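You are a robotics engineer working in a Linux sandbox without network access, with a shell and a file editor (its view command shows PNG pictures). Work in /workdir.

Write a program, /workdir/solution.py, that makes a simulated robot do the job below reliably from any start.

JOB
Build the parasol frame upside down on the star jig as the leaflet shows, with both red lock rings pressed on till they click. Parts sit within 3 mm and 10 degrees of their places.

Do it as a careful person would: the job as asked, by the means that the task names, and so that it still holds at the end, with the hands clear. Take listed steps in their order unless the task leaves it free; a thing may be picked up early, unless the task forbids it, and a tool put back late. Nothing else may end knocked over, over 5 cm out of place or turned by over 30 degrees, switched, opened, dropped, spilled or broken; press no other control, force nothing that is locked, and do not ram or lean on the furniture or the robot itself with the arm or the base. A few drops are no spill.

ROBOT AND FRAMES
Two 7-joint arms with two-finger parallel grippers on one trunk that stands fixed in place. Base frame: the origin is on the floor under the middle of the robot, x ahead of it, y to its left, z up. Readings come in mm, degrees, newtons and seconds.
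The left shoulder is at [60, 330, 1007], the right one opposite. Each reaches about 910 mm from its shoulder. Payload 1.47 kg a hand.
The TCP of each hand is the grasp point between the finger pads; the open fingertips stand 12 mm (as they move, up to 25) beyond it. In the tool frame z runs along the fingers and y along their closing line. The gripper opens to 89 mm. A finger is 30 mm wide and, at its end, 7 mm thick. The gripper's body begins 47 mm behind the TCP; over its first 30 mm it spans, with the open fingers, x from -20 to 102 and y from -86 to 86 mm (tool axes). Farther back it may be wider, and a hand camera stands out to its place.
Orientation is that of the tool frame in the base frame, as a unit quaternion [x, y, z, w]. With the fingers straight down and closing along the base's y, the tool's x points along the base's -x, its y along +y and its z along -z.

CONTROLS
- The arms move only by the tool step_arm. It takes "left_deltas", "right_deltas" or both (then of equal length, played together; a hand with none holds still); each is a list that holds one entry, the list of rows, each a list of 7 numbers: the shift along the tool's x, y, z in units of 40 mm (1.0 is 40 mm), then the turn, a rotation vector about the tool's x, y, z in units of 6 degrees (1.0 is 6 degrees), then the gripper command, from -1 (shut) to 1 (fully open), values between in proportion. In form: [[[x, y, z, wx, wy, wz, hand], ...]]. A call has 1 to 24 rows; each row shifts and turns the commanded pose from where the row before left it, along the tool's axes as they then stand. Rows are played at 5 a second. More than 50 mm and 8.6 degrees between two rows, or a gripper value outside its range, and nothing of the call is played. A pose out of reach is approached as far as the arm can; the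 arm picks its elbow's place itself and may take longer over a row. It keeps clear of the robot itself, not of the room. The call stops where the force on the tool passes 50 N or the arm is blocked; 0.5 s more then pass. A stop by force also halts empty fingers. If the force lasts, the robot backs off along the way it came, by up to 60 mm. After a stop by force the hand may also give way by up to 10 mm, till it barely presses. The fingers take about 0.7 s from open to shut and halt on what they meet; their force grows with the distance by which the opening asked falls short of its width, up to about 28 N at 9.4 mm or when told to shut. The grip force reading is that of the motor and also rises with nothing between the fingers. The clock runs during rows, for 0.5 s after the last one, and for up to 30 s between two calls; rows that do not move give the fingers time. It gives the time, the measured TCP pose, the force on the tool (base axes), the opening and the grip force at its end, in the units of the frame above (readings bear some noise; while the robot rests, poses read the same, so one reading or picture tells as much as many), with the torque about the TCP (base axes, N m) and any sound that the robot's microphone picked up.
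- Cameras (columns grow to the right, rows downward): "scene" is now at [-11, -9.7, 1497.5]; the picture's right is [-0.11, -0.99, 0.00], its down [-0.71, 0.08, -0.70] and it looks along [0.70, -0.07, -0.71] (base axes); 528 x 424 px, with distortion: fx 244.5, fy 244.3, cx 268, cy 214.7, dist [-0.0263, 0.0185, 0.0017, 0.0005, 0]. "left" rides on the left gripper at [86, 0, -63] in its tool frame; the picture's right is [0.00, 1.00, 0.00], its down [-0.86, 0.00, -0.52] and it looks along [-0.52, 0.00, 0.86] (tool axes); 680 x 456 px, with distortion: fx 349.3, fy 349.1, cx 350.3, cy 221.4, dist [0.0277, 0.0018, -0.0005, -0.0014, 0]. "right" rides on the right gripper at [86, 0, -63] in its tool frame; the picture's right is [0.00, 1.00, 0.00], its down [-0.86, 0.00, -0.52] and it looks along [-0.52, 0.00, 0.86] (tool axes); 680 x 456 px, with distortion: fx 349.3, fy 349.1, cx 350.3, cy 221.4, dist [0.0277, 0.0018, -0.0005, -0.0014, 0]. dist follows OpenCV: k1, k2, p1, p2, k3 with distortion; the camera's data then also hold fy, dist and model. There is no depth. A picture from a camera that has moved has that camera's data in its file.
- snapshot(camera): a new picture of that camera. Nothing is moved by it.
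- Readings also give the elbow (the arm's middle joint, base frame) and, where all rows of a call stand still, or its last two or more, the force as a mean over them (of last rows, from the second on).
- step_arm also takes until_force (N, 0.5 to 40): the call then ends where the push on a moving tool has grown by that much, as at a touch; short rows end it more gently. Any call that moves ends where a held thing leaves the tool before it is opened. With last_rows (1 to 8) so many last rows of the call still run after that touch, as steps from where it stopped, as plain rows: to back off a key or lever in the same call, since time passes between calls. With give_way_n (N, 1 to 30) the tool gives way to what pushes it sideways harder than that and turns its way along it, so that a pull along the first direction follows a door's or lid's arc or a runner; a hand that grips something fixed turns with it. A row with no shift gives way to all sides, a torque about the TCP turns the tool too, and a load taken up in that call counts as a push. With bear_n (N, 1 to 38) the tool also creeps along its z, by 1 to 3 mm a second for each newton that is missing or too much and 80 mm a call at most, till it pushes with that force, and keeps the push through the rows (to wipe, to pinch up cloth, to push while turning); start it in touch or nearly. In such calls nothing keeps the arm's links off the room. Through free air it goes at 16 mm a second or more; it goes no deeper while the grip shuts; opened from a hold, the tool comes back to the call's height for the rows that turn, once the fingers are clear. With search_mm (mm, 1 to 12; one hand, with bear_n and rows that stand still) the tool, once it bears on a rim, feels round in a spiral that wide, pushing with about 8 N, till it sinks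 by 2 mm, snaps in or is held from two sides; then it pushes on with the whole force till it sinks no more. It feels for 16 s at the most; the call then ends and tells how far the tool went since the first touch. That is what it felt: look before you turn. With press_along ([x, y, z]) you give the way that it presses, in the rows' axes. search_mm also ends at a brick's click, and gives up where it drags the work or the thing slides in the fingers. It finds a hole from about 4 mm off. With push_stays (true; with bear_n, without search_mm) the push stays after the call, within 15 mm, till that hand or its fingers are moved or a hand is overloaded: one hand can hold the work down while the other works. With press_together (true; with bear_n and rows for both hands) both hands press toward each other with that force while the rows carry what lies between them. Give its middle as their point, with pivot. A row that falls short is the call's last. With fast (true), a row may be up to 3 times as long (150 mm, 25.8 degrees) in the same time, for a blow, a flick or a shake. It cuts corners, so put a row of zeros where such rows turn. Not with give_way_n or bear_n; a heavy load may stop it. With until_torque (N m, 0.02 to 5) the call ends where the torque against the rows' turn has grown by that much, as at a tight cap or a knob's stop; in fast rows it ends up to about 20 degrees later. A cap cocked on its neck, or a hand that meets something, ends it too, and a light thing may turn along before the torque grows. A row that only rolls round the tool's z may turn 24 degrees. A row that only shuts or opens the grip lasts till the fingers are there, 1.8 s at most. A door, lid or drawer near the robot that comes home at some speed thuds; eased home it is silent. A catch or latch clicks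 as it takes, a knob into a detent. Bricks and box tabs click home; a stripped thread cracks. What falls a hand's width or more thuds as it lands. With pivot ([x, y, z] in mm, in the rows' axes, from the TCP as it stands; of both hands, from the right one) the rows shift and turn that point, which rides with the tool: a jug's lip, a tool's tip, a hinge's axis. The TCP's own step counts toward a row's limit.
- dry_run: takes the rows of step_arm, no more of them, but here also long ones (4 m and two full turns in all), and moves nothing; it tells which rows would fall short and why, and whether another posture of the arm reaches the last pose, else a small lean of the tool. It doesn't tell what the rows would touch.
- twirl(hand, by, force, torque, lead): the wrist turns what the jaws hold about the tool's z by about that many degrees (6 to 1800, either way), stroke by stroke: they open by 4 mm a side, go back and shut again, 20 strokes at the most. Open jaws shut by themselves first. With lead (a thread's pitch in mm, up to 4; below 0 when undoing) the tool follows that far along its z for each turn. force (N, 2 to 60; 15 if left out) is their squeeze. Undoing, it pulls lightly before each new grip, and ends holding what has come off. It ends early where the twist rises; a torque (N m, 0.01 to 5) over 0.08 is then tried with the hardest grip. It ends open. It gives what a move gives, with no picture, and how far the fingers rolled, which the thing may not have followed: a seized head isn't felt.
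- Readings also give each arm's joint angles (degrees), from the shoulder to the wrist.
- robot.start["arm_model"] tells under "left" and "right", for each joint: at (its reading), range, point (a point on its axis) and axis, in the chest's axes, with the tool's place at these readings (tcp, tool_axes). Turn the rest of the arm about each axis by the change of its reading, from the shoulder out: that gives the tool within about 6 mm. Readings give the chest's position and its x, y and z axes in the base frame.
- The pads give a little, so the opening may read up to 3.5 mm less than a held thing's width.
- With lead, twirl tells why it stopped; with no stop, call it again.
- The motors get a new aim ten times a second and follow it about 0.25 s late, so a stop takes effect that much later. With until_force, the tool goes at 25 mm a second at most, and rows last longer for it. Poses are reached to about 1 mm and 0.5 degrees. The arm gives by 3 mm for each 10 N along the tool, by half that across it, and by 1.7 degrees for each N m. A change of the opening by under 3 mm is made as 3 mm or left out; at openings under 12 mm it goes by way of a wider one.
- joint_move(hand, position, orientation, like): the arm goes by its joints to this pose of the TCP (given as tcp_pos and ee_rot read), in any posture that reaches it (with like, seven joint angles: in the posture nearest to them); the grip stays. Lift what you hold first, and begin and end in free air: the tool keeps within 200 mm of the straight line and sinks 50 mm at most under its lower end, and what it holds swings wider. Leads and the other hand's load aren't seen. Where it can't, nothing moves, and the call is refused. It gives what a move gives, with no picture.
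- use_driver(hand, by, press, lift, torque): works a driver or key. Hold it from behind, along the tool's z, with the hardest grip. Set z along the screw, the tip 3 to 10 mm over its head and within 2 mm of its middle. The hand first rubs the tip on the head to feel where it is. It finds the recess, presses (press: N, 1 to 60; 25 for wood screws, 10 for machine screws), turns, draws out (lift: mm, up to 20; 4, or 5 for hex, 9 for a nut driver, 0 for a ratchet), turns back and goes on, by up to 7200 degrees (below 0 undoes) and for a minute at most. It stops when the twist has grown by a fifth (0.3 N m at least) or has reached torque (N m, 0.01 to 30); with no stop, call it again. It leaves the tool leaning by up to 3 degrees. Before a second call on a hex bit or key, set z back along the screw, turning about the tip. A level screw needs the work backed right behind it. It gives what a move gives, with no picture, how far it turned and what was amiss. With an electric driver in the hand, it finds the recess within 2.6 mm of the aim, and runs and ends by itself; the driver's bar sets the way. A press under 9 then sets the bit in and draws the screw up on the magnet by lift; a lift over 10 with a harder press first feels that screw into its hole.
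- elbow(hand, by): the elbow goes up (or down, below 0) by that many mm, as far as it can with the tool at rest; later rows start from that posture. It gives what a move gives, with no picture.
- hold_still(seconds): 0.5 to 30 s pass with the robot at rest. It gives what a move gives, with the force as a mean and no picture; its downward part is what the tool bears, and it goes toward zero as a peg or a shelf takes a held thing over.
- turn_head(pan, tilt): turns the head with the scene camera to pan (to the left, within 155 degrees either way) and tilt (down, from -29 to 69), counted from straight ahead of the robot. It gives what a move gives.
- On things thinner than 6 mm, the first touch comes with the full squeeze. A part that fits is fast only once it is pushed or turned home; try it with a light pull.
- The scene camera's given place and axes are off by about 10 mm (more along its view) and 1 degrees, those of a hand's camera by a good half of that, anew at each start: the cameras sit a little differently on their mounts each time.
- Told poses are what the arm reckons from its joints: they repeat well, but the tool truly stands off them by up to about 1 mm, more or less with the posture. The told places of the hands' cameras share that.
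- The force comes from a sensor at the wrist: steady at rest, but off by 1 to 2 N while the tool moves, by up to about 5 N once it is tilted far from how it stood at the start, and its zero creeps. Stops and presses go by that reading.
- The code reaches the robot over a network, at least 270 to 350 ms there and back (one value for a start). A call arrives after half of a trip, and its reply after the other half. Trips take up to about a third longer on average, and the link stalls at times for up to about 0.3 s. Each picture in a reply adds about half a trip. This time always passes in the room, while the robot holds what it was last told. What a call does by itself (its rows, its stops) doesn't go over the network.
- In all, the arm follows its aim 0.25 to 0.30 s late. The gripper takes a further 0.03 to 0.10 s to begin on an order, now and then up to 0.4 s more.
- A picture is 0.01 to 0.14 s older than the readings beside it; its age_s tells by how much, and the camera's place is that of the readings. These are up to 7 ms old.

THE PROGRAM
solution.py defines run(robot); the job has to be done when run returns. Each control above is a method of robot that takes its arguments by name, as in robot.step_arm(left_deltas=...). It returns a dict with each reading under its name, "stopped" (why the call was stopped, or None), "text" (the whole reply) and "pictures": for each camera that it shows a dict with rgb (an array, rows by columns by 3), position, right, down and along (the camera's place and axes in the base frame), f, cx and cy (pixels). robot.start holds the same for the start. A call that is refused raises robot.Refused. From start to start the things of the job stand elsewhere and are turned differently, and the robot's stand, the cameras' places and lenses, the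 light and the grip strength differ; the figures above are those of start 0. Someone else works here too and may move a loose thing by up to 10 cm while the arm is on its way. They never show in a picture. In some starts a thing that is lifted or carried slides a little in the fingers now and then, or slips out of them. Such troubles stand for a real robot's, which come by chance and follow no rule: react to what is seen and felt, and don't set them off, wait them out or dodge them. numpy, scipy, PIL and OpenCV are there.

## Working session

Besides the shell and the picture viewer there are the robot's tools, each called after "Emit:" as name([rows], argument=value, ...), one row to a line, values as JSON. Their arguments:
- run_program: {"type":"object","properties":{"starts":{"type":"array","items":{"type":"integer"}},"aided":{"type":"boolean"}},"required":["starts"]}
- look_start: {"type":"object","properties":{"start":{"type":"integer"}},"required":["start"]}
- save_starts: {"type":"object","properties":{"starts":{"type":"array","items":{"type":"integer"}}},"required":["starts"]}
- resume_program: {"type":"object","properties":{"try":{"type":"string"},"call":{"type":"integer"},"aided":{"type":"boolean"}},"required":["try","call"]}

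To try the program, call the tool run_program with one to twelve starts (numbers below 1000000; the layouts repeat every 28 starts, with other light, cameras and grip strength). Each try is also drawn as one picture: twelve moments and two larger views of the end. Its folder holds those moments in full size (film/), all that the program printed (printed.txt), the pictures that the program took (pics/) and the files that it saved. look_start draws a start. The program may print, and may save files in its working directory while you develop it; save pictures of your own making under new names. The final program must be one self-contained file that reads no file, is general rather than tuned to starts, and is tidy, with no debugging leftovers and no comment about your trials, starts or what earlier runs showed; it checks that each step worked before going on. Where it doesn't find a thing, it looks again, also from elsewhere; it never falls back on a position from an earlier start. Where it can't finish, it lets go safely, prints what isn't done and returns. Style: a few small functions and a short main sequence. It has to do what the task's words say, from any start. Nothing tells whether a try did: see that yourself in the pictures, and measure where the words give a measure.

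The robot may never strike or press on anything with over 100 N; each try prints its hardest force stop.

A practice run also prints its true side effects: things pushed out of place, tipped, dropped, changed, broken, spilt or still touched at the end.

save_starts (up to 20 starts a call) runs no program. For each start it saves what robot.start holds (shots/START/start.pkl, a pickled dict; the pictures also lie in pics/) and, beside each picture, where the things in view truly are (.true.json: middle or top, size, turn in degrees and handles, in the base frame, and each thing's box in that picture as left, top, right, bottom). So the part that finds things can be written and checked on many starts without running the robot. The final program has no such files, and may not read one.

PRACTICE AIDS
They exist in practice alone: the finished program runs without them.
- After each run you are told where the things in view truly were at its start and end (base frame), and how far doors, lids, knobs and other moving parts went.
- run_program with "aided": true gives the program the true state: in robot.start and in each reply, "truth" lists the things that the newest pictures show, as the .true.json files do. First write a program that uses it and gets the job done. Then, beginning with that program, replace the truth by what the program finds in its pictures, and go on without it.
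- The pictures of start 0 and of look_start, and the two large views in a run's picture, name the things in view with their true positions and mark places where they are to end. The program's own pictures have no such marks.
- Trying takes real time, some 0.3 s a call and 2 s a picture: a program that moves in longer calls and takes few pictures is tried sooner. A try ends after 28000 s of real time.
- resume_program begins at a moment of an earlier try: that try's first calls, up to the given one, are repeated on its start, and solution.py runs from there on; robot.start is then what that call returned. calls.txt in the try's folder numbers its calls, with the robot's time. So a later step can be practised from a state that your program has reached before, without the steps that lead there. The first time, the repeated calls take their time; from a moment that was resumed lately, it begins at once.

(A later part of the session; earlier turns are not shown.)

```bash
cd /workdir && cat src/b_round.py src/c_take.py
```

```text
# ---------------------------------------------------------------- seeing hubs and rings

SIDE, TOP, BORE, HOLE = (255 * np.eye(4)).tolist()      # the kinds of face, a channel each
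FLOOR = [100, 155, 0, 0]
TONES = np.float32([[1, -0.3], [1, 0.5], [0.9, -0.4], [0.4, 0], [0, 0]])    # their usual cover and shading, and the rim's
TONE_HOLD = np.diag(np.float32([12, 7, 4, 1, 3]))


def circle(radius, height):
    return heading(np.arange(0.0, 360, 18)) * radius + Z * height


def prism(base, height, look=TOP):
    """An upright convex body: its corners, the corners of its top, and how that top looks."""
    return np.r_[base, base + Z * height], base + Z * height, look


def crown():
    """The six teeth of a hub, each a floor and a wall, with a slot along x."""
    rim = 16.5 * heading(np.linspace(-23, 23, 4))
    floor, wall = np.r_[rim, [(8, 2.4, 0), (8, -2.4, 0)]], np.r_[rim, [(13.7, 4.7, 0), (13.7, -4.7, 0)]]
    return [prism(carry(turn(Z * yaw), base), *rest)
            for base, *rest in ((floor, 4, FLOOR), (wall, 9)) for yaw in range(30, 360, 60)]


def blackness(rgb):
    """How much like a hub each pixel is: darker than the ground, or without colour on coloured ground."""
    edge = np.r_[rgb[0], rgb[-1], rgb[:, 0], rgb[:, -1]]
    edge = edge[np.isfinite(edge[:, 0])]
    ground = np.median(edge, 0) if len(edge) else np.array([0.45, 0.65, 0.5])
    dark = 2 - 2.8 * rgb[..., 2] / ground[2]
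    plain = np.minimum(1.5 - 2 * np.maximum(greenness(rgb) / 0.2, warmth(rgb) / 0.42), 1.7 - 1.5 * brightness(rgb))
    return np.clip(dark if greenness(ground) < 0.08 and warmth(ground) < 0.2 else np.maximum(dark, plain), 0, 1)


def scarlet(rgb):
    return np.clip((redness(rgb) - 0.38) / 0.4, 0, 1)


class Round:
    """A hub or a ring: prisms about a bore. Its frame lies in the middle of its underside."""

    def __init__(self, name, shade, prisms, bore, height, girth, hold):
        self.name, self.shade, self.height, self.girth, self.hold = name, shade, height, girth, hold
        polygons = [polygon for body, top, _ in prisms for polygon in (body, top)] + [circle(bore / 2, z) for z in (0, height)]
        self.points, self.breaks = np.concatenate(polygons), np.cumsum([len(p) for p in polygons])[:-1]
        self.middles = np.array([body.mean(0) for body, _, _ in prisms])
        self.looks = [look for _, _, look in prisms]
        self.middle = shift(Z * height / 2)

    def draw(self, view, pose, corner, size):
        """The share of each pixel, in a square of the picture, that sides, tops and the bore's wall cover."""
        spots = (view.pixels(carry(pose, self.points)) - corner) * 3 + 1
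        *hulls, foot, mouth = (cv2.convexHull(p) for p in np.split(spots.astype(np.float32), self.breaks))
        canvas = np.zeros((3 * size, 3 * size, 4), np.uint8)

        def fill(polygon, look):
            cv2.fillConvexPoly(canvas, np.rint(polygon * 8).astype(np.int32), look, shift=3)

        eye = unit(carry(inv(pose), place_of(view.camera)) * [1, 1, 0])
        for i in np.argsort(self.middles @ (eye + Z / 100) + [100 * (look is TOP) for look in self.looks]):
            fill(hulls[2 * i], SIDE)
            fill(hulls[2 * i + 1], self.looks[i])
        fill(mouth, BORE)
        area, hole = cv2.intersectConvexConvex(foot, mouth)
        if area > 1:
            fill(hole, HOLE)
        return cv2.resize(canvas, (size, size), interpolation=cv2.INTER_AREA).astype(np.float32) / 255

    def patch(self, view, pose):
        """The square of the picture about the part: corner, size, the part's cover and shading, and where they count."""
        middle = place_of(pose @ self.middle)
        size = int(view.focus[0] / length(middle - place_of(view.camera)) * (self.height / 2 + 48))
        corner = np.rint(view.pixels(middle) - size / 2)
        rgb = view.colours(corner + np.stack(np.meshgrid(range(size), range(size)), -1))
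        cover = np.nan_to_num(self.shade(rgb)).astype(np.float32)
        light, inner = np.log(np.nan_to_num(brightness(rgb)) + 0.05), cv2.erode(cover, np.ones((3, 3))) + 1e-6
        light -= np.average(light, weights=inner)
        light *= 0.4 / (np.sqrt(np.average(light ** 2, weights=inner)) + 0.05)
        return corner, size, np.dstack([cover, inner * light]), np.isfinite(rgb[..., :1])

    def mismatch(self, view, pose, patch, sigma):
        """The picture less the drawing, whose faces and rim take the tones that suit best."""
        corner, size, shown, valid = patch
        faces = self.draw(view, pose, corner, size)
        cover = blur(faces.sum(2), 1.5)
        faces = blur(np.dstack([faces, 4 * cover * (1 - cover)]) * valid, sigma).reshape(-1, 5)
        shown = blur(shown, sigma).reshape(-1, 2)
        tones = np.linalg.solve(faces.T @ faces + TONE_HOLD ** 2, faces.T @ shown + TONE_HOLD ** 2 @ TONES)
        return np.r_[faces @ tones - shown, TONE_HOLD @ (tones - TONES)].ravel()

    def fit(self, views, pose, doubt, blurs, yaw=0):
        """The pose in which the part looks most like the views, and how much of it does not match.

        doubt is how far the pose may be off along and about the part's axes, turned by yaw.
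        """
        axes = self.middle @ turn(Z * yaw)
        patches, doubt = [self.patch(view, pose) for view in views], np.array(doubt, float)

        def moved(six):
            return pose @ axes @ nudge(six) @ inv(axes)

        def errors(six, sigma):
            return np.concatenate([self.mismatch(view, moved(six), patch, sigma) for view, patch in zip(views, patches)])

        six, free = np.zeros(6), doubt > 0
        for sigma in np.repeat(blurs, 3):
            steps = np.diag([0.3, 0.3, 0.6, 2, 2, 2])[free] * sigma
            slopes = np.array([(errors(six + s, sigma) - errors(six - s, sigma)) / (2 * s.sum()) for s in steps])
            prior = np.diag(2 / doubt[free] ** 2)
            six[free] -= 1.3 * np.linalg.solve(slopes @ slopes.T + prior, slopes @ errors(six, sigma) + prior @ six[free])
        return moved(six), (errors(six, 1) ** 2).sum() / (sum((patch[2] ** 2).sum() for patch in patches) + 1)


NOTCH = Round("notch", blackness, crown() + [prism(circle(8.5, 4), 16)], bore=12.5, height=20, girth=17, hold=10.5)
RUNNER = Round("runner", blackness, crown() + [prism(circle(8.5, 4), 16), prism(circle(7.4, 20), 16)],
               bore=8.5, height=36, girth=17, hold=10.5)
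RING = Round("ring", scarlet, [(np.r_[circle(15.5, 0), circle(16.5, 1), circle(16.5, 7)], circle(15.8, 8), TOP)],
             bore=17.5, height=8, girth=33, hold=1.5)


def spot_rounds(view, part, level):
    """Places in the view where a blot of the part's colour and size lies on the table, the boards or the jig."""
    rgb, places = view.plan(np.r_[view.camera[:2, 3], level + part.height / 3], 400, 2)
    distance = length(np.stack(np.meshgrid(*[np.arange(-44, 45, 2)] * 2), -1))

    def mean(image, inner, outer):
        mask = (distance >= inner) & (distance < outer)
        return cv2.filter2D(image, -1, (mask / mask.sum()).astype(np.float32), borderType=cv2.BORDER_CONSTANT)

    shade = part.shade(rgb)
    bench = (greenness(rgb) > 0.12) | (warmth(rgb) > 0.3) | (brightness(rgb) > 0.65)
    strange = np.nan_to_num(np.maximum(shade, ~bench), nan=0.5)
    score = mean(np.nan_to_num(shade), 8, 16) - 1.5 * mean(strange, 26, 40)
    peaks = np.argwhere((score > 0.35) & (score == cv2.dilate(score, np.ones((21, 21)))))
    return [(score[tuple(peak)], places[tuple(peak)]) for peak in peaks]


def pose_round(views, part, place):
    """The pose of a part that lies near the place, level or not, and how much of it does not match."""
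    place = place_of(part.fit(views, shift(place) @ inv(part.middle), [8, 8, 8, 0, 0, 0], [5, 3])[0] @ part.middle)
    tilts = [0 * Z] + list(25 * heading(np.arange(0.0, 360, 60)))
    yaws = [0] if part is RING else [0, 20, 40]
    poses = [shift(place) @ turn(tilt) @ turn(Z * yaw) @ inv(part.middle) for tilt in tilts for yaw in yaws]
    for blurs, keep in (([2], 4), ([1.5, 0.8], 1)):
        fits = sorted((part.fit(views, pose, [8, 8, 8, 30, 30, 20], blurs) for pose in poses), key=lambda fit: fit[1])
        poses = [pose for pose, _ in fits[:keep]]
    return fits[0]
# ---------------------------------------------------------------- handling hubs and rings

POST_TOP, COLLAR, SHOULDER = 108, 14, 61.5      # heights in the jig's frame
CORNER = np.array([-15, 0, 24.4])               # the fingertips' lower corner, when the fingers lean towards the camera


def ground_under(jig, pose):
    """The height of what a level part in about this pose lies on: the plate, a board or the table."""
    x, y, z = place_of(inv(jig) @ pose)
    if (SIDES @ [x, y, 0]).max() < 140:
        return jig[2, 3]
    return jig[2, 3] + min((TABLE, BOARD), key=lambda level: abs(level - z))


def examine_round(arm, part, place):
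    """Two close looks at a place: the part's pose there, or None, and the view from above."""
    views = [arm.look_at(place, 210, -40, 12), arm.look_at(place, 190)]
    pose, mismatch = pose_round(views, part, place)
    if mismatch > 0.3 or not TABLE - 5 < pose[2, 3] - arm.jig[2, 3] < 25:
        return None, views[1]
    if tilt_of(pose) < 8.5:
        return part.fit(views, levelled(pose, ground_under(arm.jig, pose)), [2, 2, 0, 0, 0, 5], [0.8])[0], views[1]
    sunk = max(arm.jig[2, 3] + TABLE + 16 * np.sin(np.radians(tilt_of(pose))) - pose[2, 3], 0)
    return part.fit(views, shift(Z * sunk) @ pose, [2, 2, 0, 3, 3, 5], [0.8])[0], views[1]


def lookouts(arm):
    """Places to look down on, first where this arm's parts are usually laid out."""
    offsets = (-50, 320), (-200, 200), (100, 350), (-150, 480), (0, 0), (-80, -200)
    return [place_of(arm.jig) + [x, y * arm.outward, 0] for x, y in offsets]


def find_round(arm, part):
    for lookout in lookouts(arm):
        spots = spot_rounds(arm.look_at(lookout, 380), part, arm.jig[2, 3])
        spots = [(length(place - lookout) / 500 - score, place) for score, place in spots if length(place - place_of(arm.jig)) > 40]
        for _, place in sorted(spots, key=lambda spot: spot[0])[:2]:
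            pose, view = examine_round(arm, part, place)
            if pose is not None:
                return pose, view
    raise Trouble(f"no {part.name} was found")


def clutter(view, grasp, part, level):
    """How uneven, by the view, the ground is where the fingertips come down."""
    spots = [[(x, side * (part.girth / 2 + y), 0) for x in range(-12, 13, 2)] for side in (-1, 1) for y in range(2, 19, 2)]
    under = shift(carry(grasp, CORNER)[:2], level) @ turn(Z * lean_and_yaw(grasp)[1])
    rgb = np.nan_to_num(view.colours(view.pixels(carry(under, spots))), nan=0.5)
    return warmth(rgb).std() + np.log(brightness(rgb) + 0.05).std()


def awkward(arm, pose):
    return arm.strain(pose) ** 2 + abs(wrap(lean_and_yaw(pose)[1] - arm.azimuth(place_of(pose)))) / 200


def round_grasp(arm, part, pose, view):
    """The best way to hold the part by the fingertips' corners, unless a grasp like it has failed."""
    grasps = []
    for yaw, pitch in itertools.product(range(0, 360, 10), (45, 39) if tilt_of(pose) > 1 else (45,)):
        grasp = pose @ shift(Z * part.hold) @ hand(yaw, pitch) @ shift(-CORNER)
        tips = carry(grasp, [(x, y * (part.girth / 2 + 13), 24.4) for x in (-15, 15) for y in (-1, 1)])
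        strain = max(arm.strain(grasp), arm.strain(shift(Z * 50) @ grasp))
        if strain < 0.95 and tilt_of(grasp) > 124 and tips[:, 2].min() > arm.jig[2, 3] + TABLE + 1:
            skew = abs(wrap(yaw, 60)) / 100 if part is not RING else 5 * clutter(view, grasp, part, pose[2, 3])
            failed = sum(length(place_of(grasp - other)) < 30 and grasp[:3, 1] @ other[:3, 1] > 0.9 for other in arm.failed)
            grasps.append((awkward(arm, grasp) + skew + 3 * abs(grasp[2, 1]) + (45 - pitch) / 40 + failed, grasp))
    if not grasps:
        raise Trouble(f"the {part.name} lies out of reach")
    return min(grasps, key=lambda grasp: grasp[0])[1]


def shut_on(arm, part, grasp, slack):
    """Lowers the fingers to the grasp, shuts them on the part and lifts it. Returns the hand's pose as it shut."""
    arm.go(shift(Z * 20) @ grasp)
    if arm.feel(grasp, 3, step=3) < slack:
        arm.fingers(0)
    arm.taken_at = arm.pose
    arm.go(shift(Z * 60) @ arm.aim, step=20)
    if abs(arm.opening - part.girth + 0.5) > 2:
        arm.failed.append(grasp)
        raise Trouble(f"the {part.name} is not in the fingers")
    return arm.taken_at


def take_round(arm, part, pose, view):
    """Picks the part up. Returns its pose in the hand."""
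    grasp = round_grasp(arm, part, pose, view)
    arm.grip = part.girth + 30
    arm.travel(shift(Z * 50) @ grasp)
    seen, mismatch = part.fit([arm.look()], pose, [4, 4, 0, 0, 0, 5], [3, 1])
    if mismatch > 0.35 or length(place_of(seen - pose)) > 4:
        raise Trouble(f"the {part.name} has moved")
    arm.grip = part.girth + (8 if part is RING else 12)
    return inv(shut_on(arm, part, shift(place_of(seen - pose)) @ grasp, 3 if part is RING else 6)) @ seen


def in_hand(view, part, held):
    """Where the held part sits in the fingers, by the view. The pads centre it and set it square."""
    middle = place_of(held @ part.middle) * [1, 0, 1]
    held = shift(middle) @ turn(np.degrees(np.cross(held[:3, 2], unit(held[:3, 2] * [1, 0, 1])))) @ shift(-place_of(held)) @ held
    doubt = [4, 1, 1, 0, 3, 0] if part is RING else [4, 1, 2, 0, 8, 10]
    pose, mismatch = part.fit([view], view.tool @ held @ inv(part.middle), doubt, [3, 1.5, 0.8], bearing(held[1, :2]) + 90)
    if mismatch > 0.35:
        raise Trouble(f"the {part.name} is not seen in the fingers")
    return inv(view.tool) @ pose


def over_post(arm, jig, part, held, height):
    """The easiest pose of the hand that holds a part on the post's axis, a hub with its slots over the red lines."""
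    poses = [jig @ shift(Z * height) @ turn(Z * yaw) @ inv(held) for yaw in range(0, 360, 10 if part is RING else 60)]
    return min(poses, key=lambda pose: awkward(arm, pose) + length(rotation_of(inv(arm.aim) @ pose)) / 300)


def thread(arm, part, held, height):
    """Slides the held part down the post to this height, presses a ring home, and lets go."""
    held = in_hand(arm.look(), part, held)
    arm.travel(over_post(arm, arm.jig, part, held, POST_TOP + 12))
    view = arm.look()
    jig, held = sight_jig(arm, view), in_hand(view, part, held)
    arm.go(over_post(arm, jig, part, held, POST_TOP + 6))
    seat = shift((height - POST_TOP - 6) * jig[:3, 2]) @ arm.aim
    short = arm.feel(shift(-3 * Z) @ seat, 6, step=3)
    if part is RING and short < 20:
        arm.heard = ""
        arm.feel(shift(-16 * Z) @ seat, 33, step=0.7)
    arm.fingers(part.girth + 10)
    arm.go(shift(Z * 30) @ arm.aim, step=20)


def on_post(arm, part, height):
    """The part's pose on the post, or None, with the view and whether it sits where it belongs."""
    view = arm.look_at(carry(arm.jig, Z * height), 225, 0, 50)
    jig = sight_jig(arm, view)
    view.hide(carry(jig, np.r_[circle(6.5 if height < SHOULDER else 4.5, height + part.height), circle(4.5, POST_TOP)]))
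    poses = [jig @ shift(Z * height) @ turn(Z * yaw) for yaw in ([0] if part is RING else [0, 20, 40])]
    pose, mismatch = min((part.fit([view], pose, [0.5, 0.5, 6, 0, 0, 20], [3, 1.5, 0.8]) for pose in poses), key=lambda fit: fit[1])
    off = inv(jig) @ pose
    log('on_post', six(off), mismatch)
    home = abs(off[2, 3] - height) < 2.5 and (part is RING or abs(wrap(bearing(off[:, 0]), 60)) < 5)
    return (pose if mismatch < 0.4 else None), view, home and mismatch < 0.4
```

```bash
cd /workdir && cat src/d_rods.py src/e_rods.py; cat dev.py; cat old/exp019.py; cat solution.py
```

```text
# ---------------------------------------------------------------- seeing ribs and stretchers

def darkness(rgb):
    return -np.log(brightness(rgb) + 0.15)


def paleness(rgb):
    """High on white and silver, and nothing on wood, lit or not."""
    return rgb[..., 2] - 0.6 * rgb[..., 0]


def along_rib(x):
    """Points on the middle line of a rib."""
    return np.stack([x, 0 * x, x ** 2 / 455], -1)


class Rod:
    """A rib or a stretcher. Its frame lies in its T-pin, with x along it and y along the pin, as it rests in its rack."""

    def __init__(self, name, shaft, ends, middle, rest, profile, girth):
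        self.name, self.shaft, self.ends, self.marks = name, shaft, ends, [shaft] + ends
        self.middle, self.rest, self.profile, self.girth = np.array(middle), rest, profile, girth


def profile(*spans):
    """Weights along a rod, from its middle outward: (from, to, their sum)."""
    x = abs(np.arange(-60, 61))
    return np.float32([sum(weight * ((x >= a) & (x < b)) / (2 * (b - a)) for a, b, weight in spans)])


SHAFT = np.r_[26:68:4.0, 90:143:4.0]
PIN = Marks([(0, -2.5, 0), (0, 2.5, 0)], Y, X, paleness, 0.05, width=1.6, run=0.5)
RIB = Rod("rib", Marks(along_rib(SHAFT), unit(along_rib(SHAFT + 1) - along_rib(SHAFT)), Y, darkness, 0.15, width=3),
          [PIN, Marks(along_rib(np.array([70.0, 146.8])), Y, -X, brightness, 0.2, run=0.5),
           Marks(along_rib(np.array([84.0])), Y, X, brightness, 0.2, run=0.5)],
          middle=(77.2, 0, 17), rest=13.9, profile=profile((10, 50, 1), (0, 4, -1)), girth=8.4)
STRETCHER = Rod("stretcher", Marks(X * np.arange(6, 78, 3)[:, None], X, Y, paleness, 0.05, width=2.4),
                [PIN, Marks(84.2 * X, Y, X, paleness, 0.08, run=0.5)],
                middle=(42, 0, 0), rest=15.2, profile=profile((0, 41, 1), (46, 60, -1)), girth=2.4)


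def spot_rods(view, part, level):
    """Rough poses, either way round, of lines that look like the part with its pin at this level."""
    below = np.r_[view.camera[:2, 3], level + part.middle[2]]
    shade = blur(part.shaft.shade(view.plan(below, 280, 1)[0]), 0.7)
    spots = []
    for yaw in range(0, 180, 3):
        turned = cv2.warpAffine(shade, cv2.getRotationMatrix2D((280, 280), yaw, 1), shade.shape)
        ridge = np.nan_to_num(turned - np.maximum(np.roll(turned, 4, 0), np.roll(turned, -4, 0))) / part.shaft.least
        score = cv2.filter2D(np.clip(ridge - 0.5, 0, 1.5) / 1.5, -1, part.profile)
        for row, column in np.argwhere((score > 0.55) & (score == cv2.dilate(score, np.ones((9, 41))))):
            spots.append((score[row, column], yaw, shift(below) @ turn(Z * yaw) @ shift(column - 280, row - 280, 0)))
    poses = []
    for *_, pose in sorted(spots, key=lambda spot: -spot[0]):
        if all(length(place_of(pose) - place_of(other)) > 15 for other in poses):
            poses.append(pose)
    return [[pose @ turn(Z * way) @ shift(-part.middle) for way in (0, 180)] for pose in poses]


def match(view, part, pose):
    """The share of the part's shaft, and of its ends, that the view shows at this pose."""
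    return (agreeing(view, pose, [part.shaft]) / len(part.shaft.points),
            agreeing(view, pose, part.ends, 1.2) / sum(len(marks.points) for marks in part.ends))


def find_rods(view, part, level):
    """The poses of the parts of this kind that rest in the view."""
    found = []
    for ways in spot_rods(view, part, level):
        poses = [fit_marks([view], part.marks, pose, [4, 4, 0, 0, 0, 6], (7, 4, 2)) for pose in ways]
        pose = max(poses, key=lambda pose: sum(match(view, part, pose)))
        if min(match(view, part, pose)) > 0.55:
            found.append(pose)
    return found
# ---------------------------------------------------------------- handling ribs and stretchers

HAND_BOXES = np.array([[(-22, -52, -77), (102, 52, -47)], [(-30, -52, -160), (30, 52, -77)],
                       [(-56, -17, -115), (-33, 17, -78)], [(-15, -20, -47), (15, 20, 24.4)]])


def clearance(pose, points):
    """How near the hand in this pose comes to the points."""
    points = carry(inv(pose), points)[:, None]
    return length(np.maximum(HAND_BOXES[:, 0] - points, points - HAND_BOXES[:, 1]).clip(0)).min()


def rod_seat(part, spoke):
    """A rod's place in the jig's frame."""
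    height, slope = (COLLAR, -1.5) if part is RIB else (SHOULDER, 21)
    return turn(Z * 60 * spoke) @ shift(11.3, 0, height + 5) @ turn(Y * slope)


def rod_grip(arm, part, pose, spoke):
    """The easiest way to bring a rod to its seat: its pose in the hand, and how it is tilted when it is let go."""
    if part is RIB:
        grips = [(shift(RIB.middle) @ hand(0, pitch) @ shift(11, 0, -21.5), abs(pitch)) for pitch in range(-15, 21, 5)]
    else:
        grips = [(shift(38, 0, -8) @ hand(0, pitch) @ shift(-CORNER), abs(pitch - 30)) for pitch in range(20, 51, 5)]
    post, ways = carry(arm.jig, Z * np.arange(POST_TOP, 60, -8)[:, None]), []
    for (grip, lean), lift, roll in itertools.product(grips, range(0, 25, 6) if part is RIB else [0], (0, -5, 5)):
        tilt = turn(Y * -lift) @ turn(X * roll)
        place = arm.jig @ rod_seat(part, spoke) @ tilt @ grip
        strain = max(map(arm.strain, (pose @ grip, shift(Z * 70) @ pose @ grip, place, shift(Z * 20) @ place)))
        if strain < 0.97 and clearance(place, post) > 8:
            ways.append((strain ** 2 + lift / 10 + abs(roll) / 4 + lean / 40, inv(grip), tilt))
    if not ways:
        raise Trouble(f"the {part.name}'s place is out of reach")
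    return min(ways, key=lambda way: way[0])[1:]


def find_rod(arm, part):
    """The pose of a rod that rests in its rack."""
    for lookout in lookouts(arm):
        rods = find_rods(arm.look_at(lookout, 330), part, arm.jig[2, 3] + part.rest)
        rods = [pose for pose in rods if length(place_of(pose - arm.jig)) > 100]
        if rods:
            return min(rods, key=lambda pose: length(place_of(pose - arm.jig)))
    raise Trouble(f"no {part.name} was found")


def take_rod(arm, part, pose, held):
    """Picks the rod up. Returns its pose in the hand."""
    arm.grip = OPEN
    arm.travel(shift(Z * 45) @ pose @ inv(held))
    view = arm.look()
    pose = fit_marks([view], part.marks, pose, [4, 4, 0.4, 0, 0, 3], (7, 4, 2))
    if min(match(view, part, pose)) < 0.55:
        raise Trouble(f"the {part.name} has moved")
    arm.grip = 15
    return inv(shut_on(arm, part, pose @ inv(held), 2)) @ pose


def insert(arm, part, held, spoke, tilt):
    """Lays the held rod into its slot and lets go."""
    seat, out = rod_seat(part, spoke) @ tilt, arm.jig[:3, :3] @ heading(60.0 * spoke)
    arm.travel(shift(Z * 20 + 3 * out) @ arm.jig @ seat @ inv(held))
    arm.robot.extra = dict(held=held, S=seat)
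    view = arm.look()
    jig = sight_jig(arm, view)
    if part is RIB:
        held = inv(view.tool) @ fit_marks([view], [part.shaft], view.tool @ held, [0, 2, 0, 0, 0, 2], (4, 2))
    else:
        held = held @ shift(-Y * carry(held, part.middle)[1])
    goal = jig @ seat @ inv(held)
    arm.go(shift(Z * 9 + 1.2 * out) @ goal, step=10)
    short = arm.feel(shift(-Z) @ goal, 2, step=1)
    log('short', short)
    arm.look()
    arm.fingers(16)
    arm.go(shift(Z * 40) @ arm.aim, step=20)


def on_spoke(arm, part, spoke):
    """The pose of the rod on this spoke, or None, and whether it sits where it belongs."""
    arm.fingers(OPEN)
    arm.look()
    view = arm.look_at(carry(arm.jig @ rod_seat(part, spoke), 40 * X), 225)
    seat = sight_jig(arm, view) @ rod_seat(part, spoke)
    pose = fit_marks([view], part.marks, seat, [4, 4, 0, 0, 0, 3], (7, 4, 2))
    log('on_spoke', six(inv(seat) @ pose), match(view, part, pose))
    return pose, True
"""dev helpers: recording robot, view loading, drawing"""
import sys,pickle,os,time,glob,json
sys.path.insert(0,'/workdir')
import numpy as np, cv2
import sol
from sol import *
np.set_printoptions(precision=2,suppress=True,linewidth=170)
LOG=[]
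def log(*a):
    with open('log.txt','a') as f: print(*a,file=f)
class Rec:
    """wraps robot; logs calls"""
    Refused=None; extra=None; tag=''
    def __init__(s,robot): s._r=robot; s.start=robot.start; s.Refused=robot.Refused; s.n=0; s.truth=None; s.last=robot.start; s.npic=0
    def __getattr__(s,name):
        f=getattr(s._r,name)
        def g(**kw):
            r=f(**kw); s.n+=1
            if r.get('truth'): s.truth=r['truth']
            if name not in('snapshot','dry_run'):
                s.last=r
                h='left' if ('left_deltas' in kw or kw.get('hand')=='left') else 'right'
                rows=kw.get(h+'_deltas',[[]])[0]
                snd=[l for l in r['text'].split('\n') if 'sound' in l.lower() or 'click' in l.lower() or 'thud' in l.lower()]
                log(f"#{s.n} {name} {h} n={len(rows)}",{k:v for k,v in kw.items() if 'deltas' not in k} or '',f"t={r['clock']}",r[h+'_tcp_pos'],'F',r[h+'_ft_force'],'w',r[h+'_width'],'gf',r[h+'_finger_force'],'j',[round(j) for j in r[h+'_joint angles']],(r['stopped'] or '')[:60],snd or '')
            return r
        return g
_look=Arm.look
def look(self):
    r=self.robot.snapshot(camera=self.side); pic=r['pictures'][self.side]
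    v=View(pic,self); n=self.robot.npic; self.robot.npic+=1; v.n=n
    tag=getattr(self.robot,'tag','')
    cv2.imwrite(f'v{n:03d}.png',pic['rgb'][:,:,::-1])
    pickle.dump(dict(pic={k:x for k,x in pic.items() if k!='rgb'},side=self.side,mount=self.mount,white=self.white,pose=self.pose,opening=self.opening,truth=r.get('truth'),tag=tag,call=self.robot.n,jig=getattr(self,'jig',None),extra=getattr(self.robot,'extra',None)),open(f'v{n:03d}.pkl','wb'))
    log(f"#{self.robot.n} look v{n:03d} {self.side} {tag}")
    return v
Arm.look=look
class A: pass
def load(f,mount=None,white=None):
    f=f[:-4] if f.endswith(('.pkl','.png')) else f
    d=pickle.load(open(f+'.pkl','rb')); a=A(); a.__dict__.update(d)
    if mount is not None: a.mount=mount
    if white is not None: a.white=white
    pic=dict(d['pic']); pic['rgb']=cv2.imread(f+'.png')[:,:,::-1]
    v=View(pic,a); v.d=d; v.raw=pic['rgb']; v.name=f; return v
def views(run,tag=None):
    out=[]
    for f in sorted(glob.glob(run+'/v[0-9]*.pkl')):
        d=pickle.load(open(f,'rb'))
        if tag is None or d['tag'].startswith(tag): out.append(load(f))
    return out
def bgr(rgb,gain=170,gam=.75): return (255*np.clip(np.nan_to_num(rgb[:,:,::-1],nan=.0)*gain/255,0,1)**gam).astype(np.uint8).copy()
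def crop(v,P,half=50,sc=3,pts=(),text=''):
    c=np.rint(v.pixels(np.array(P,float))).astype(int); M=np.float32([[sc,0,sc*(half-c[0])],[0,sc,sc*(half-c[1])]])
    im=cv2.warpAffine(bgr(v.rgb),M,(int(2*half*sc),int(2*half*sc)),flags=cv2.INTER_CUBIC)
    for p,col in pts:
        for q in np.reshape(p,(-1,2)): cv2.circle(im,tuple(np.rint((q@M[:,:2].T+M[:,2])*8).astype(int)),6,col,-1,cv2.LINE_AA,3)
    cv2.putText(im,text,(3,13),0,.42,(0,255,255),1); return im
def mosaic(ims,out='a',n=None):
    ims=[i if i.ndim==3 else cv2.cvtColor(i,cv2.COLOR_GRAY2BGR) for i in ims]
    n=n or max(1,1900//ims[0].shape[1]); rows=[]
    for i in range(0,len(ims),n):
        H=max(a.shape[0] for a in ims[i:i+n]); rows.append(np.hstack([np.pad(a,((0,H-a.shape[0]+2),(0,2),(0,0))) for a in ims[i:i+n]]))
    W=max(r.shape[1] for r in rows)
    cv2.imwrite('/workdir/pics/'+out+'.png',np.vstack([np.pad(r,((0,0),(0,W-r.shape[1]),(0,0))) for r in rows]))
def six(T): return np.r_[place_of(T),rotation_of(T)]
def things(truth,name):
    t=truth['things'] if isinstance(truth,dict) else truth
    return [x for x in t if name in x['name']]
def overlay(v,part,T,text='',W=150,shade=False):
    corner,size,shown,valid=part.patch(v,T); sc=W/size
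    g=(np.stack(np.meshgrid(range(W),range(W)),-1)+.5)/sc-.5+corner
    im=bgr(cv2.remap(v.rgb,g.astype(np.float32),None,cv2.INTER_CUBIC),gam=.55)
    if shade: im=cv2.cvtColor(cv2.resize((shown[...,0]*130+shown[...,1]*130+~valid[...,0]*60).clip(0,255).astype(np.uint8),(W,W),interpolation=cv2.INTER_CUBIC),cv2.COLOR_GRAY2BGR)
    f=cv2.resize(part.draw(v,T,corner,size),(W*2,W*2),interpolation=cv2.INTER_LINEAR)
    if shade<2:
      for o,col in ((f[...,1]>.5,(255,255,0)),(f.sum(2)>.5,(0,255,255))):
        for c in cv2.findContours(o.astype(np.uint8),cv2.RETR_LIST,cv2.CHAIN_APPROX_NONE)[0]: cv2.polylines(im,[c*4],True,col,1,cv2.LINE_AA,3)
    cv2.putText(im,text,(2,11),0,.38,(255,255,255),1); return im
PARTS={'notch':NOTCH,'runner':RUNNER,'ring':RING}
sol.log=log; sol.six=six
def tr(R,name,near=None):
    t=things(R.truth,name) if R.truth else []
    if near is not None and t: t=[min(t,key=lambda t:length(np.array(t['centre'])-near))]
    return [(t['centre'],t['yaw'],t.get('tilt'),t['foot_top_z']) for t in t]
def save(R,name,*arms):
    pickle.dump((R.n,[{k:v for k,v in a.__dict__.items() if k!='robot'} for a in arms]),open(name+'.ck','wb')); log('CHECK',name,R.n)
def restore(R,f,*arms):
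    n,ds=pickle.load(open('/workdir/runs/'+f+'.ck','rb')); R.n=n
    for a,d in zip(arms,ds): a.__dict__.update(d)
import sys; sys.path.insert(0,'/workdir')
from dev import *
def mount(R,a,part,height):
    n=part.name
    R.tag='find '+n; pose,v=find_round(a,part); log('pose',six(pose),tilt_of(pose))
    R.tag='pre '+n; held=take_round(a,part,pose,v); log('held',six(held))
    R.tag='inhand '+n; thread(a,part,held,height)
    R.tag='after '+n; p,v,home=on_post(a,part,height); print(n,home,'click' in a.heard,tr(R,n,place_of(a.jig)))
def rod(R,a,part,k):
    n=part.name; R.tag='find '+n
    pose=find_rod(a,part); held,tilt=rod_grip(a,part,pose,k)
    R.tag='pre '+n; held=take_rod(a,part,pose,held); log('held',six(held))
    R.tag='inhand %s %d'%(n,k); insert(a,part,held,k,tilt)
    R.tag='after %s %d'%(n,k); on_spoke(a,part,k); S=a.jig@rod_seat(part,k); t=tr(R,n,carry(S,part.middle))[0]
    print(n,k,carry(inv(a.jig@turn(Z*60*k)),t[0]).round(1),t[0][2],round(wrap(t[1]-bearing(S[:,0]))),t[2])
def run(robot):
    R=Rec(robot); L,Rt=Arm(R,'left'),Arm(R,'right')
    Rt.park(); R.tag='over'
    jig=find_jig(L)
    R.tag='cal'; calibrate(L,jig)
    mount(R,L,NOTCH,COLLAR); save(R,'notch',L,Rt)
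    for k in range(6): rod(R,L,RIB,k)
    save(R,'ribs',L,Rt)
    mount(R,L,RING,COLLAR+9); 
    L.park(); R.tag='cal'; calibrate(Rt,L.jig); save(R,'ring',L,Rt)
    mount(R,Rt,RUNNER,SHOULDER); save(R,'runner',L,Rt)
    for k in range(6): rod(R,Rt,STRETCHER,k)
    save(R,'stretchers',L,Rt)
    mount(R,Rt,RING,SHOULDER+9); Rt.park()
import sys; sys.path.insert(0,'/workdir')
from dev import *
def run(robot):
    R=Rec(robot); a=Arm(R,'left'); a.grip=0
    for i in range(8):
        s=a.feel(shift(-4*Z)@a.aim,40,step=0.7)
        print(s,place_of(a.aim)[2],place_of(a.pose),a.force,a.opening,[l for l in R.last['text'].split('\n') if not l.startswith(('right','left','chest','head','clock'))])
        if s or length(a.force)>40: break
    a.look(); print(tr(R,'ring'))
    a.go(shift(Z*(a.pose[2,3]-a.aim[2,3]))@a.aim,step=5); print(place_of(a.pose),a.force)
    a.fingers(45); a.go(shift(Z*30)@a.aim); a.look(); print(tr(R,'ring'))
```

```bash
cd /workdir && ls runs pics start0/pics | head -120; cat runs/019_start25/log.txt | sed -n 1,140p | cut -c1-230
```

```text
pics:
a.png
b.png
c.png
d.png
leaf0.png
leaf1.png
m0.png
m1.png
m2.png

runs:
002_start1
004_start0
005_start0
006_start0
007_start0
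008_start0
009_start0
009_start28
010_start12
010_start13
010_start16
010_start18
010_start19
010_start2
010_start23
010_start24
010_start27
010_start5
010_start6
010_start8
011_start10
011_start13
011_start15
011_start16
011_start18
011_start19
011_start2
011_start24
011_start6
011_start8
012_start0
012_start10
012_start13
013_start6
014_start6
015_start6
016_start6
017_start6
018_start25
018_start6
019_start25
019_start6
020_start25

start0/pics:
000_left.json
000_left.png
000_right.json
000_right.png
000_scene.json
000_scene.png
#1 step_arm right n=24  t=5.7 [396.6, -444.3, 1032.3] F [0.0, 0.1, -0.2] w 88.8 gf 0.1 j [7, -26, -21, 130, -9, 75, -36]  
#2 step_arm right n=6  t=7.8 [400.6, -499.9, 1019.8] F [0.0, 0.1, -0.1] w 88.8 gf 0.2 j [0, -20, -23, 127, -8, 72, -19]  
#3 step_arm left n=24  t=13.5 [525.9, 23.8, 1076.5] F [0.0, 0.3, -0.3] w 88.8 gf 0.1 j [52, -7, -18, 118, -4, 37, 1]  
#4 step_arm left n=2  t=14.8 [526.6, 21.9, 1076.9] F [0.2, -0.3, -0.7] w 88.8 gf 0.1 j [52, -6, -18, 118, -4, 38, 2]  
#5 look v000 left over
#6 step_arm left n=15  t=19.3 [561.2, -54.4, 929.2] F [0.1, 0.1, -0.3] w 88.8 gf 0.0 j [49, 25, -13, 94, 5, 49, -72]  
#7 look v001 left cal
#8 step_arm left n=16  t=23.9 [527.9, 31.3, 924.8] F [-0.2, -0.2, -0.3] w 88.8 gf 0.1 j [33, 10, 0, 147, 3, -31, -11]  
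#9 step_arm left n=5  t=25.8 [528.0, 31.3, 858.0] F [0.1, 0.0, -0.1] w 88.8 gf 0.1 j [30, 23, 4, 145, 4, -43, -13]  
#10 look v002 left cal
#11 step_arm left n=14  t=30.1 [647.1, -35.6, 946.4] F [0.2, 0.7, -0.4] w 88.8 gf 0.1 j [41, 41, -14, 65, 11, 67, -5]  
#12 look v003 left cal
#13 step_arm left n=15  t=34.6 [625.8, 51.0, 929.4] F [0.0, 0.8, -0.5] w 88.8 gf 0.1 j [49, 27, -28, 94, 18, 51, 58]  
#14 look v004 left cal
#15 step_arm left n=12  t=38.7 [523.5, 307.9, 1027.6] F [0.3, 0.5, -0.5] w 88.8 gf 0.1 j [43, -29, -37, 140, -32, 35, 23]  
#16 look v005 left find notch
#17 step_arm left n=12  t=42.8 [442.3, 224.4, 925.2] F [0.4, 0.4, -0.3] w 88.8 gf 0.1 j [61, -26, -44, 146, -28, 45, -16]  
#18 step_arm left n=5  t=44.7 [442.0, 225.3, 870.5] F [0.2, -0.1, -0.4] w 88.8 gf 0.0 j [63, -18, -49, 150, -27, 32, -18]  
#19 look v006 left find notch
#20 step_arm left n=11  t=48.3 [421.7, 265.3, 925.0] F [0.5, 0.1, -0.2] w 88.8 gf 0.1 j [49, -46, -53, 162, -31, 28, -20]  
#21 step_arm left n=5  t=50.3 [422.2, 265.6, 844.4] F [0.0, 0.4, -0.3] w 88.8 gf 0.1 j [61, -31, -72, 166, -34, 6, -24]  
#22 look v007 left find notch
pose [450.04 236.45 740.11   0.     0.    -0.02] 0.0
#23 step_arm left n=24  t=59.2 [446.7, 230.4, 925.0] F [0.3, 0.2, -0.4] w 46.4 gf 0.1 j [24, -7, 12, 139, -49, 64, 125]  
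#24 step_arm left n=1  t=60.3 [446.5, 230.6, 924.9] F [-0.1, 0.2, -0.2] w 46.4 gf 0.1 j [24, -7, 12, 139, -50, 64, 125]  
#25 step_arm left n=6  t=62.4 [446.9, 230.4, 828.3] F [0.2, 0.2, -0.7] w 46.4 gf 0.0 j [23, 7, 12, 140, -60, 57, 140]  
#26 look v008 left pre notch
#27 step_arm left n=4  t=64.7 [446.7, 230.2, 798.9] F [0.0, 0.5, -0.9] w 28.4 gf 0.0 j [23, 12, 11, 140, -64, 55, 145]  
#28 step_arm left n=7 {'until_force': 3} t=67.1 [447.1, 229.6, 779.4] F [0.5, 0.6, -0.5] w 28.4 gf 0.2 j [24, 16, 10, 139, -66, 54, 148]  
#29 step_arm left n=2  t=68.5 [447.0, 229.6, 779.6] F [0.5, 0.4, -0.2] w 16.8 gf 28.0 j [24, 16, 11, 139, -66, 54, 148]  
#30 step_arm left n=7  t=70.9 [446.4, 230.4, 839.0] F [0.2, 0.1, -1.2] w 16.8 gf 27.8 j [23, 5, 12, 141, -59, 57, 139]  
held [-23.17  -1.    32.68 128.83  74.28  53.53]
#31 look v009 left inhand notch
#32 step_arm left n=23  t=77.2 [607.1, -11.6, 925.2] F [-0.4, 0.3, -0.6] w 16.8 gf 27.7 j [24, 20, 1, 116, -63, -3, 59]  
#33 step_arm left n=4  t=79.0 [607.9, -11.8, 904.2] F [-0.2, 0.4, -0.5] w 16.8 gf 27.9 j [34, 23, -12, 114, -71, -8, 70]  
#34 look v010 left inhand notch
#35 step_arm left n=4  t=81.4 [608.5, -10.5, 897.6] F [-0.3, 0.7, -0.6] w 16.8 gf 28.2 j [40, 25, -19, 114, -72, -12, 72]  
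#36 step_arm left n=24 {'until_force': 6} t=87.2 [608.9, -10.6, 825.8] F [-0.3, 0.8, -0.1] w 16.8 gf 27.8 j [60, 41, -41, 116, -50, -28, 63]  
#37 step_arm left n=11 {'until_force': 6} t=90.4 [608.9, -10.9, 799.4] F [-0.5, 1.1, 0.0] w 16.8 gf 27.6 j [60, 46, -42, 115, -45, -31, 61] stopped in row 11 (left hand): the force on the tool changed 
#38 step_arm left n=2  t=91.8 [608.9, -10.9, 799.4] F [-0.1, 0.4, -0.3] w 26.8 gf 0.0 j [60, 46, -42, 115, -45, -31, 61]  
#39 step_arm left n=5  t=93.8 [609.3, -11.3, 829.4] F [-0.3, 0.7, -0.6] w 26.8 gf 0.1 j [58, 40, -40, 116, -50, -27, 62]  
#40 step_arm left n=10  t=96.9 [547.1, 27.8, 925.1] F [-0.5, 0.4, -0.3] w 88.8 gf 0.0 j [80, 19, -61, 136, -48, -26, 51]  
#41 step_arm left n=5  t=98.8 [546.6, 27.5, 866.4] F [-0.1, 0.5, -0.3] w 88.8 gf 0.1 j [78, 34, -59, 136, -40, -38, 51]  
#42 look v011 left after notch
on_post [ 0.03 -0.31 14.96  0.   -0.   -0.06] 0.09963923
CHECK notch 42
#43 step_arm left n=14  t=104.0 [524.7, 308.4, 977.2] F [-0.1, 0.5, -0.7] w 88.8 gf 0.0 j [44, -24, -42, 145, -35, 25, 26]  
#44 look v012 left find rib
#45 step_arm left n=8  t=108.1 [631.8, 236.1, 924.8] F [0.1, 0.9, -0.5] w 88.8 gf 0.0 j [53, 19, -46, 112, 17, 41, -2]  
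#46 step_arm left n=5  t=110.0 [631.5, 236.7, 845.3] F [0.0, 0.7, -0.3] w 88.8 gf 0.1 j [47, 26, -39, 115, 25, 31, -7]  
#47 look v013 left pre rib
#48 step_arm left n=4  t=112.2 [629.5, 237.1, 819.7] F [0.2, 0.8, -0.4] w 15.2 gf 0.1 j [46, 29, -38, 116, 29, 28, -10]  
#49 step_arm left n=7 {'until_force': 3} t=114.5 [630.0, 237.2, 800.3] F [0.3, 0.5, -0.6] w 15.2 gf 0.1 j [44, 32, -35, 116, 32, 26, -11]  
#50 step_arm left n=2  t=116.0 [630.1, 237.0, 800.4] F [0.2, 0.1, -0.3] w 8.4 gf 27.8 j [44, 32, -35, 116, 32, 26, -11]  
#51 step_arm left n=7  t=118.3 [630.3, 237.7, 860.4] F [-0.3, 0.6, -0.6] w 8.4 gf 27.6 j [49, 25, -41, 115, 24, 33, -6]  
held [-89.89  -0.04  18.15 178.4   -0.15  23.38]
#52 step_arm left n=12  t=121.6 [698.0, 34.1, 924.8] F [-0.2, 0.5, -0.6] w 8.4 gf 28.1 j [54, 52, -46, 63, 23, 66, 47]  
#53 step_arm left n=6  t=123.7 [697.5, 34.4, 827.6] F [0.2, 0.6, -1.0] w 8.4 gf 27.9 j [55, 57, -42, 71, 25, 54, 48]  
#54 look v014 left inhand rib 0
#55 step_arm left n=5  t=126.2 [696.4, 32.0, 818.4] F [0.2, 0.7, -0.5] w 8.4 gf 27.9 j [55, 58, -42, 70, 25, 54, 49]  
#56 step_arm left n=11 {'until_force': 2} t=129.6 [694.6, 31.5, 808.5] F [-0.7, 0.3, -0.1] w 8.4 gf 27.7 j [55, 59, -42, 71, 25, 52, 49] stopped in row 11 (left hand): the force on the tool changed 
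short 0.780170324592941
#57 look v015 left inhand rib 0
#58 step_arm left n=2  t=131.6 [695.1, 31.4, 809.3] F [-0.2, 0.6, -0.6] w 15.6 gf 0.1 j [55, 59, -42, 71, 25, 53, 49]  
#59 step_arm left n=6  t=133.7 [695.0, 31.6, 849.3] F [-0.2, 0.7, -1.0] w 15.6 gf 0.1 j [55, 55, -43, 70, 24, 57, 49]  
#60 step_arm left n=2  t=135.7 [694.9, 31.5, 849.0] F [-0.2, 0.7, -1.1] w 88.4 gf 0.0 j [55, 55, -43, 70, 24, 57, 49]  
#61 look v016 left after rib 0
#62 step_arm left n=17  t=140.5 [623.0, 30.3, 924.8] F [-0.2, 1.0, -0.6] w 88.4 gf 0.1 j [55, 20, -28, 114, 23, 18, -16]  
#63 step_arm left n=4  t=142.2 [623.5, 31.4, 892.1] F [-0.1, 1.0, -0.5] w 88.4 gf 0.1 j [51, 23, -23, 114, 28, 14, -21]  
#64 look v017 left after rib 0
on_spoke [-0.54 -0.51  0.    0.    0.    0.01] (1.0, 0.8)
#65 step_arm left n=13  t=146.4 [523.8, 308.1, 977.2] F [0.0, 0.5, -0.6] w 88.4 gf 0.1 j [43, -24, -42, 146, -35, 25, 25]  
#66 look v018 left find rib
#67 step_arm left n=9  t=150.4 [637.6, 211.2, 924.3] F [-0.1, 0.9, -0.8] w 88.4 gf 0.0 j [46, 32, -44, 90, 23, 68, -2]  
#68 step_arm left n=5  t=152.3 [638.0, 211.6, 842.8] F [0.0, 0.9, -0.9] w 88.4 gf 0.0 j [44, 38, -41, 95, 28, 58, -6]  
#69 look v019 left pre rib
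#70 step_arm left n=4  t=154.6 [635.4, 212.1, 818.4] F [-0.1, 0.4, -0.8] w 15.2 gf 0.1 j [44, 39, -39, 97, 29, 54, -6]  
#71 step_arm left n=7 {'until_force': 3} t=156.9 [635.6, 211.5, 798.4] F [-0.3, 0.5, -0.6] w 15.2 gf 0.1 j [43, 41, -38, 97, 30, 52, -7]  
#72 step_arm left n=2  t=158.4 [635.6, 211.5, 798.4] F [-0.3, 0.4, -0.5] w 8.0 gf 27.9 j [43, 41, -38, 97, 30, 52, -7]  
#73 step_arm left n=7  t=160.7 [634.9, 212.3, 858.4] F [-0.1, 0.6, -1.0] w 8.0 gf 27.8 j [45, 36, -42, 96, 27, 59, -5]  
held [-88.36  -0.04  38.53 179.89  -0.14   0.  ]
#74 step_arm left n=20  t=165.6 [614.8, 86.9, 925.2] F [0.0, 1.1, -0.8] w 8.0 gf 27.9 j [64, 43, -58, 83, 35, 75, 94]  
#75 step_arm left n=6  t=167.8 [614.3, 87.0, 825.0] F [0.0, 0.5, -0.9] w 8.0 gf 28.3 j [63, 49, -53, 89, 41, 63, 91]  
#76 look v020 left inhand rib 1
#77 step_arm left n=4  t=170.0 [615.7, 85.7, 815.9] F [0.0, 0.7, -0.9] w 8.0 gf 27.8 j [63, 50, -52, 89, 41, 63, 91]  
#78 step_arm left n=11 {'until_force': 2} t=172.3 [615.8, 85.3, 811.9] F [0.2, 0.7, -0.7] w 8.0 gf 27.7 j [62, 50, -52, 89, 42, 62, 91] stopped in row 8 (left hand): the force on the tool changed  
short 6.314912170832868
#79 look v021 left inhand rib 1
#80 step_arm left n=2  t=174.3 [615.9, 85.3, 812.0] F [0.2, 0.6, -0.8] w 15.6 gf 0.0 j [62, 50, -52, 89, 42, 62, 91]  
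#81 step_arm left n=6  t=176.4 [615.6, 85.0, 852.3] F [0.1, 0.8, -0.6] w 15.6 gf 0.1 j [63, 47, -54, 88, 39, 66, 93]  
#82 step_arm left n=2  t=178.2 [615.6, 85.0, 852.2] F [0.0, 0.7, -0.6] w 88.8 gf 0.0 j [63, 47, -54, 88, 39, 66, 93]  
#83 look v022 left after rib 1
#84 step_arm left n=24  t=184.5 [579.4, 56.6, 924.3] F [-0.6, 0.8, -0.9] w 88.8 gf 0.1 j [68, 12, -39, 125, 23, 15, -16]  
#85 step_arm left n=1  t=185.6 [579.5, 56.4, 924.5] F [-0.5, 0.6, -0.8] w 88.8 gf 0.1 j [68, 12, -39, 125, 23, 15, -16]  
#86 step_arm left n=4  t=187.3 [579.2, 56.4, 892.7] F [-0.3, 0.6, -0.6] w 88.8 gf 0.1 j [62, 16, -32, 126, 31, 11, -24]  
#87 look v023 left after rib 1
on_spoke [-1.48 -0.3   0.    0.    0.    0.2 ] (0.84, 0.6)
#88 step_arm left n=12  t=191.2 [524.2, 308.0, 977.7] F [-0.1, 0.5, -0.9] w 88.8 gf 0.0 j [49, -26, -46, 145, -41, 27, 30]  
#89 look v024 left find rib
#90 step_arm left n=9  t=195.4 [636.7, 262.7, 924.8] F [-0.3, 0.8, -0.6] w 88.8 gf 0.0 j [47, 33, -52, 92, 28, 68, -11]  
#91 step_arm left n=5  t=197.4 [636.5, 263.3, 843.4] F [0.0, 0.6, -0.6] w 88.8 gf 0.0 j [46, 39, -48, 98, 34, 59, -14]  
#92 look v025 left pre rib
#93 step_arm left n=4  t=199.7 [635.4, 263.7, 818.6] F [-0.1, 0.4, -0.9] w 14.4 gf 0.0 j [45, 41, -47, 99, 35, 56, -15]  
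#94 step_arm left n=7 {'until_force': 3} t=202.0 [635.8, 263.7, 798.2] F [-0.1, 1.0, -0.9] w 14.4 gf 0.1 j [44, 43, -45, 99, 37, 54, -16]  
#95 step_arm left n=2  t=203.5 [635.6, 263.4, 798.3] F [-0.2, 1.0, -0.9] w 8.4 gf 28.2 j [44, 43, -45, 99, 37, 54, -16]  
#96 step_arm left n=7  t=205.9 [635.6, 263.6, 858.9] F [-0.1, 0.7, -0.9] w 8.0 gf 28.1 j [47, 38, -50, 97, 33, 61, -14]  
held [ -88.15   -0.64   38.43 -179.89   -0.37    0.18]
#97 step_arm left n=24  t=211.6 [565.2, 118.1, 924.9] F [0.0, 0.8, -1.5] w 8.0 gf 28.3 j [47, 20, -28, 101, 10, 63, -119]  
#98 step_arm left n=13  t=215.1 [525.4, 36.8, 924.6] F [-0.1, 0.9, -0.7] w 8.0 gf 27.9 j [25, 19, 9, 100, -3, 63, -175]  
#99 step_arm left n=6  t=217.1 [525.6, 37.4, 824.7] F [0.1, 0.7, -1.0] w 8.0 gf 27.9 j [24, 26, 9, 107, -5, 49, -174]  
#100 look v026 left inhand rib 2
#101 step_arm left n=5  t=219.6 [527.7, 36.8, 814.4] F [-0.6, 0.3, -0.8] w 8.0 gf 27.9 j [25, 28, 8, 106, -6, 48, -174]  
#102 step_arm left n=10 {'until_force': 2} t=221.4 [527.9, 36.7, 812.4] F [-0.2, 0.7, -0.5] w 8.0 gf 27.6 j [24, 28, 8, 106, -6, 48, -173] stopped in row 5 (left hand): the force on the tool changed  
short 7.771113043597352
#103 look v027 left inhand rib 2
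#104 step_arm left n=2  t=223.4 [528.0, 36.7, 812.5] F [0.1, 0.9, -1.0] w 15.6 gf 0.0 j [25, 28, 8, 106, -6, 48, -173]  
#105 step_arm left n=6  t=225.5 [528.1, 36.9, 852.3] F [0.4, 0.5, -0.8] w 15.6 gf 0.1 j [24, 24, 9, 104, -5, 53, -173]  
#106 step_arm left n=2  t=227.4 [528.0, 36.9, 852.1] F [0.3, 0.5, -0.8] w 88.8 gf 0.0 j [24, 24, 9, 104, -5, 53, -173]  
#107 look v028 left after rib 2
#108 step_arm left n=24  t=233.7 [533.5, 34.6, 925.0] F [-0.3, 0.8, -0.4] w 88.8 gf 0.0 j [32, 6, 0, 125, 0, 26, -46]  
#109 step_arm left n=9  t=236.5 [535.7, 33.3, 925.2] F [0.2, 0.8, -0.4] w 88.8 gf 0.1 j [36, 5, -4, 132, 1, 12, -1]  
#110 step_arm left n=4  t=238.1 [535.5, 33.8, 892.7] F [0.0, 0.9, -0.5] w 88.8 gf 0.0 j [35, 9, -3, 133, 2, 7, -2]  
#111 look v029 left after rib 2
on_spoke [ 3.75 -1.44  0.   -0.    0.    0.5 ] (1.0, 0.4)
#112 step_arm left n=13  t=242.3 [525.5, 308.3, 977.6] F [-0.3, 0.7, -0.5] w 88.8 gf 0.1 j [20, -19, -18, 147, -14, 21, 10]  
#113 look v030 left find rib
#114 step_arm left n=9  t=246.4 [637.3, 288.9, 924.6] F [0.0, 0.6, -0.5] w 88.8 gf 0.1 j [21, 24, -20, 94, 9, 64, -2]  
#115 step_arm left n=5  t=248.3 [637.2, 289.6, 843.0] F [0.1, 0.6, -0.7] w 88.8 gf 0.1 j [21, 30, -20, 99, 12, 53, -4]  
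#116 look v031 left pre rib
#117 step_arm left n=4  t=250.5 [636.2, 289.6, 818.1] F [-0.1, 0.5, -0.3] w 15.2 gf 0.0 j [21, 32, -19, 100, 13, 50, -4]  
#118 step_arm left n=7 {'until_force': 3} t=252.9 [636.0, 289.5, 799.5] F [-0.4, 0.6, 0.8] w 15.2 gf 0.2 j [20, 34, -19, 101, 14, 48, -5]  
#119 step_arm left n=2  t=254.3 [635.9, 289.5, 798.7] F [0.1, 0.9, 0.0] w 8.0 gf 27.9 j [20, 34, -19, 101, 14, 47, -5]  
#120 step_arm left n=7  t=256.6 [636.0, 289.5, 859.3] F [-0.1, 0.5, -0.7] w 8.0 gf 27.6 j [21, 28, -20, 99, 11, 55, -3]  
held [-88.49   0.32  39.13 179.77  -0.34  -0.36]
#121 step_arm left n=24  t=262.4 [540.2, -20.5, 926.1] F [0.5, 0.5, -0.6] w 8.0 gf 27.9 j [31, 26, 6, 88, -2, 66, -94]  
#122 step_arm left n=5  t=264.2 [527.0, -64.4, 925.6] F [0.0, 0.8, -0.3] w 8.0 gf 28.1 j [32, 30, 10, 84, -4, 67, -107]  
#123 step_arm left n=6  t=266.3 [526.9, -64.5, 826.2] F [0.0, 0.4, -0.3] w 8.0 gf 28.0 j [32, 36, 10, 90, -6, 54, -106]  
#124 look v032 left inhand rib 3
#125 step_arm left n=5  t=268.7 [527.9, -65.2, 815.7] F [-0.3, 0.4, -0.3] w 8.0 gf 27.4 j [32, 37, 10, 91, -6, 53, -106]  
#126 step_arm left n=11 {'until_force': 2} t=271.8 [529.4, -63.7, 808.0] F [-0.1, 0.8, 0.1] w 8.0 gf 28.2 j [32, 38, 10, 90, -6, 52, -107] stopped in row 11 (left hand): the force on the tool changed 
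```

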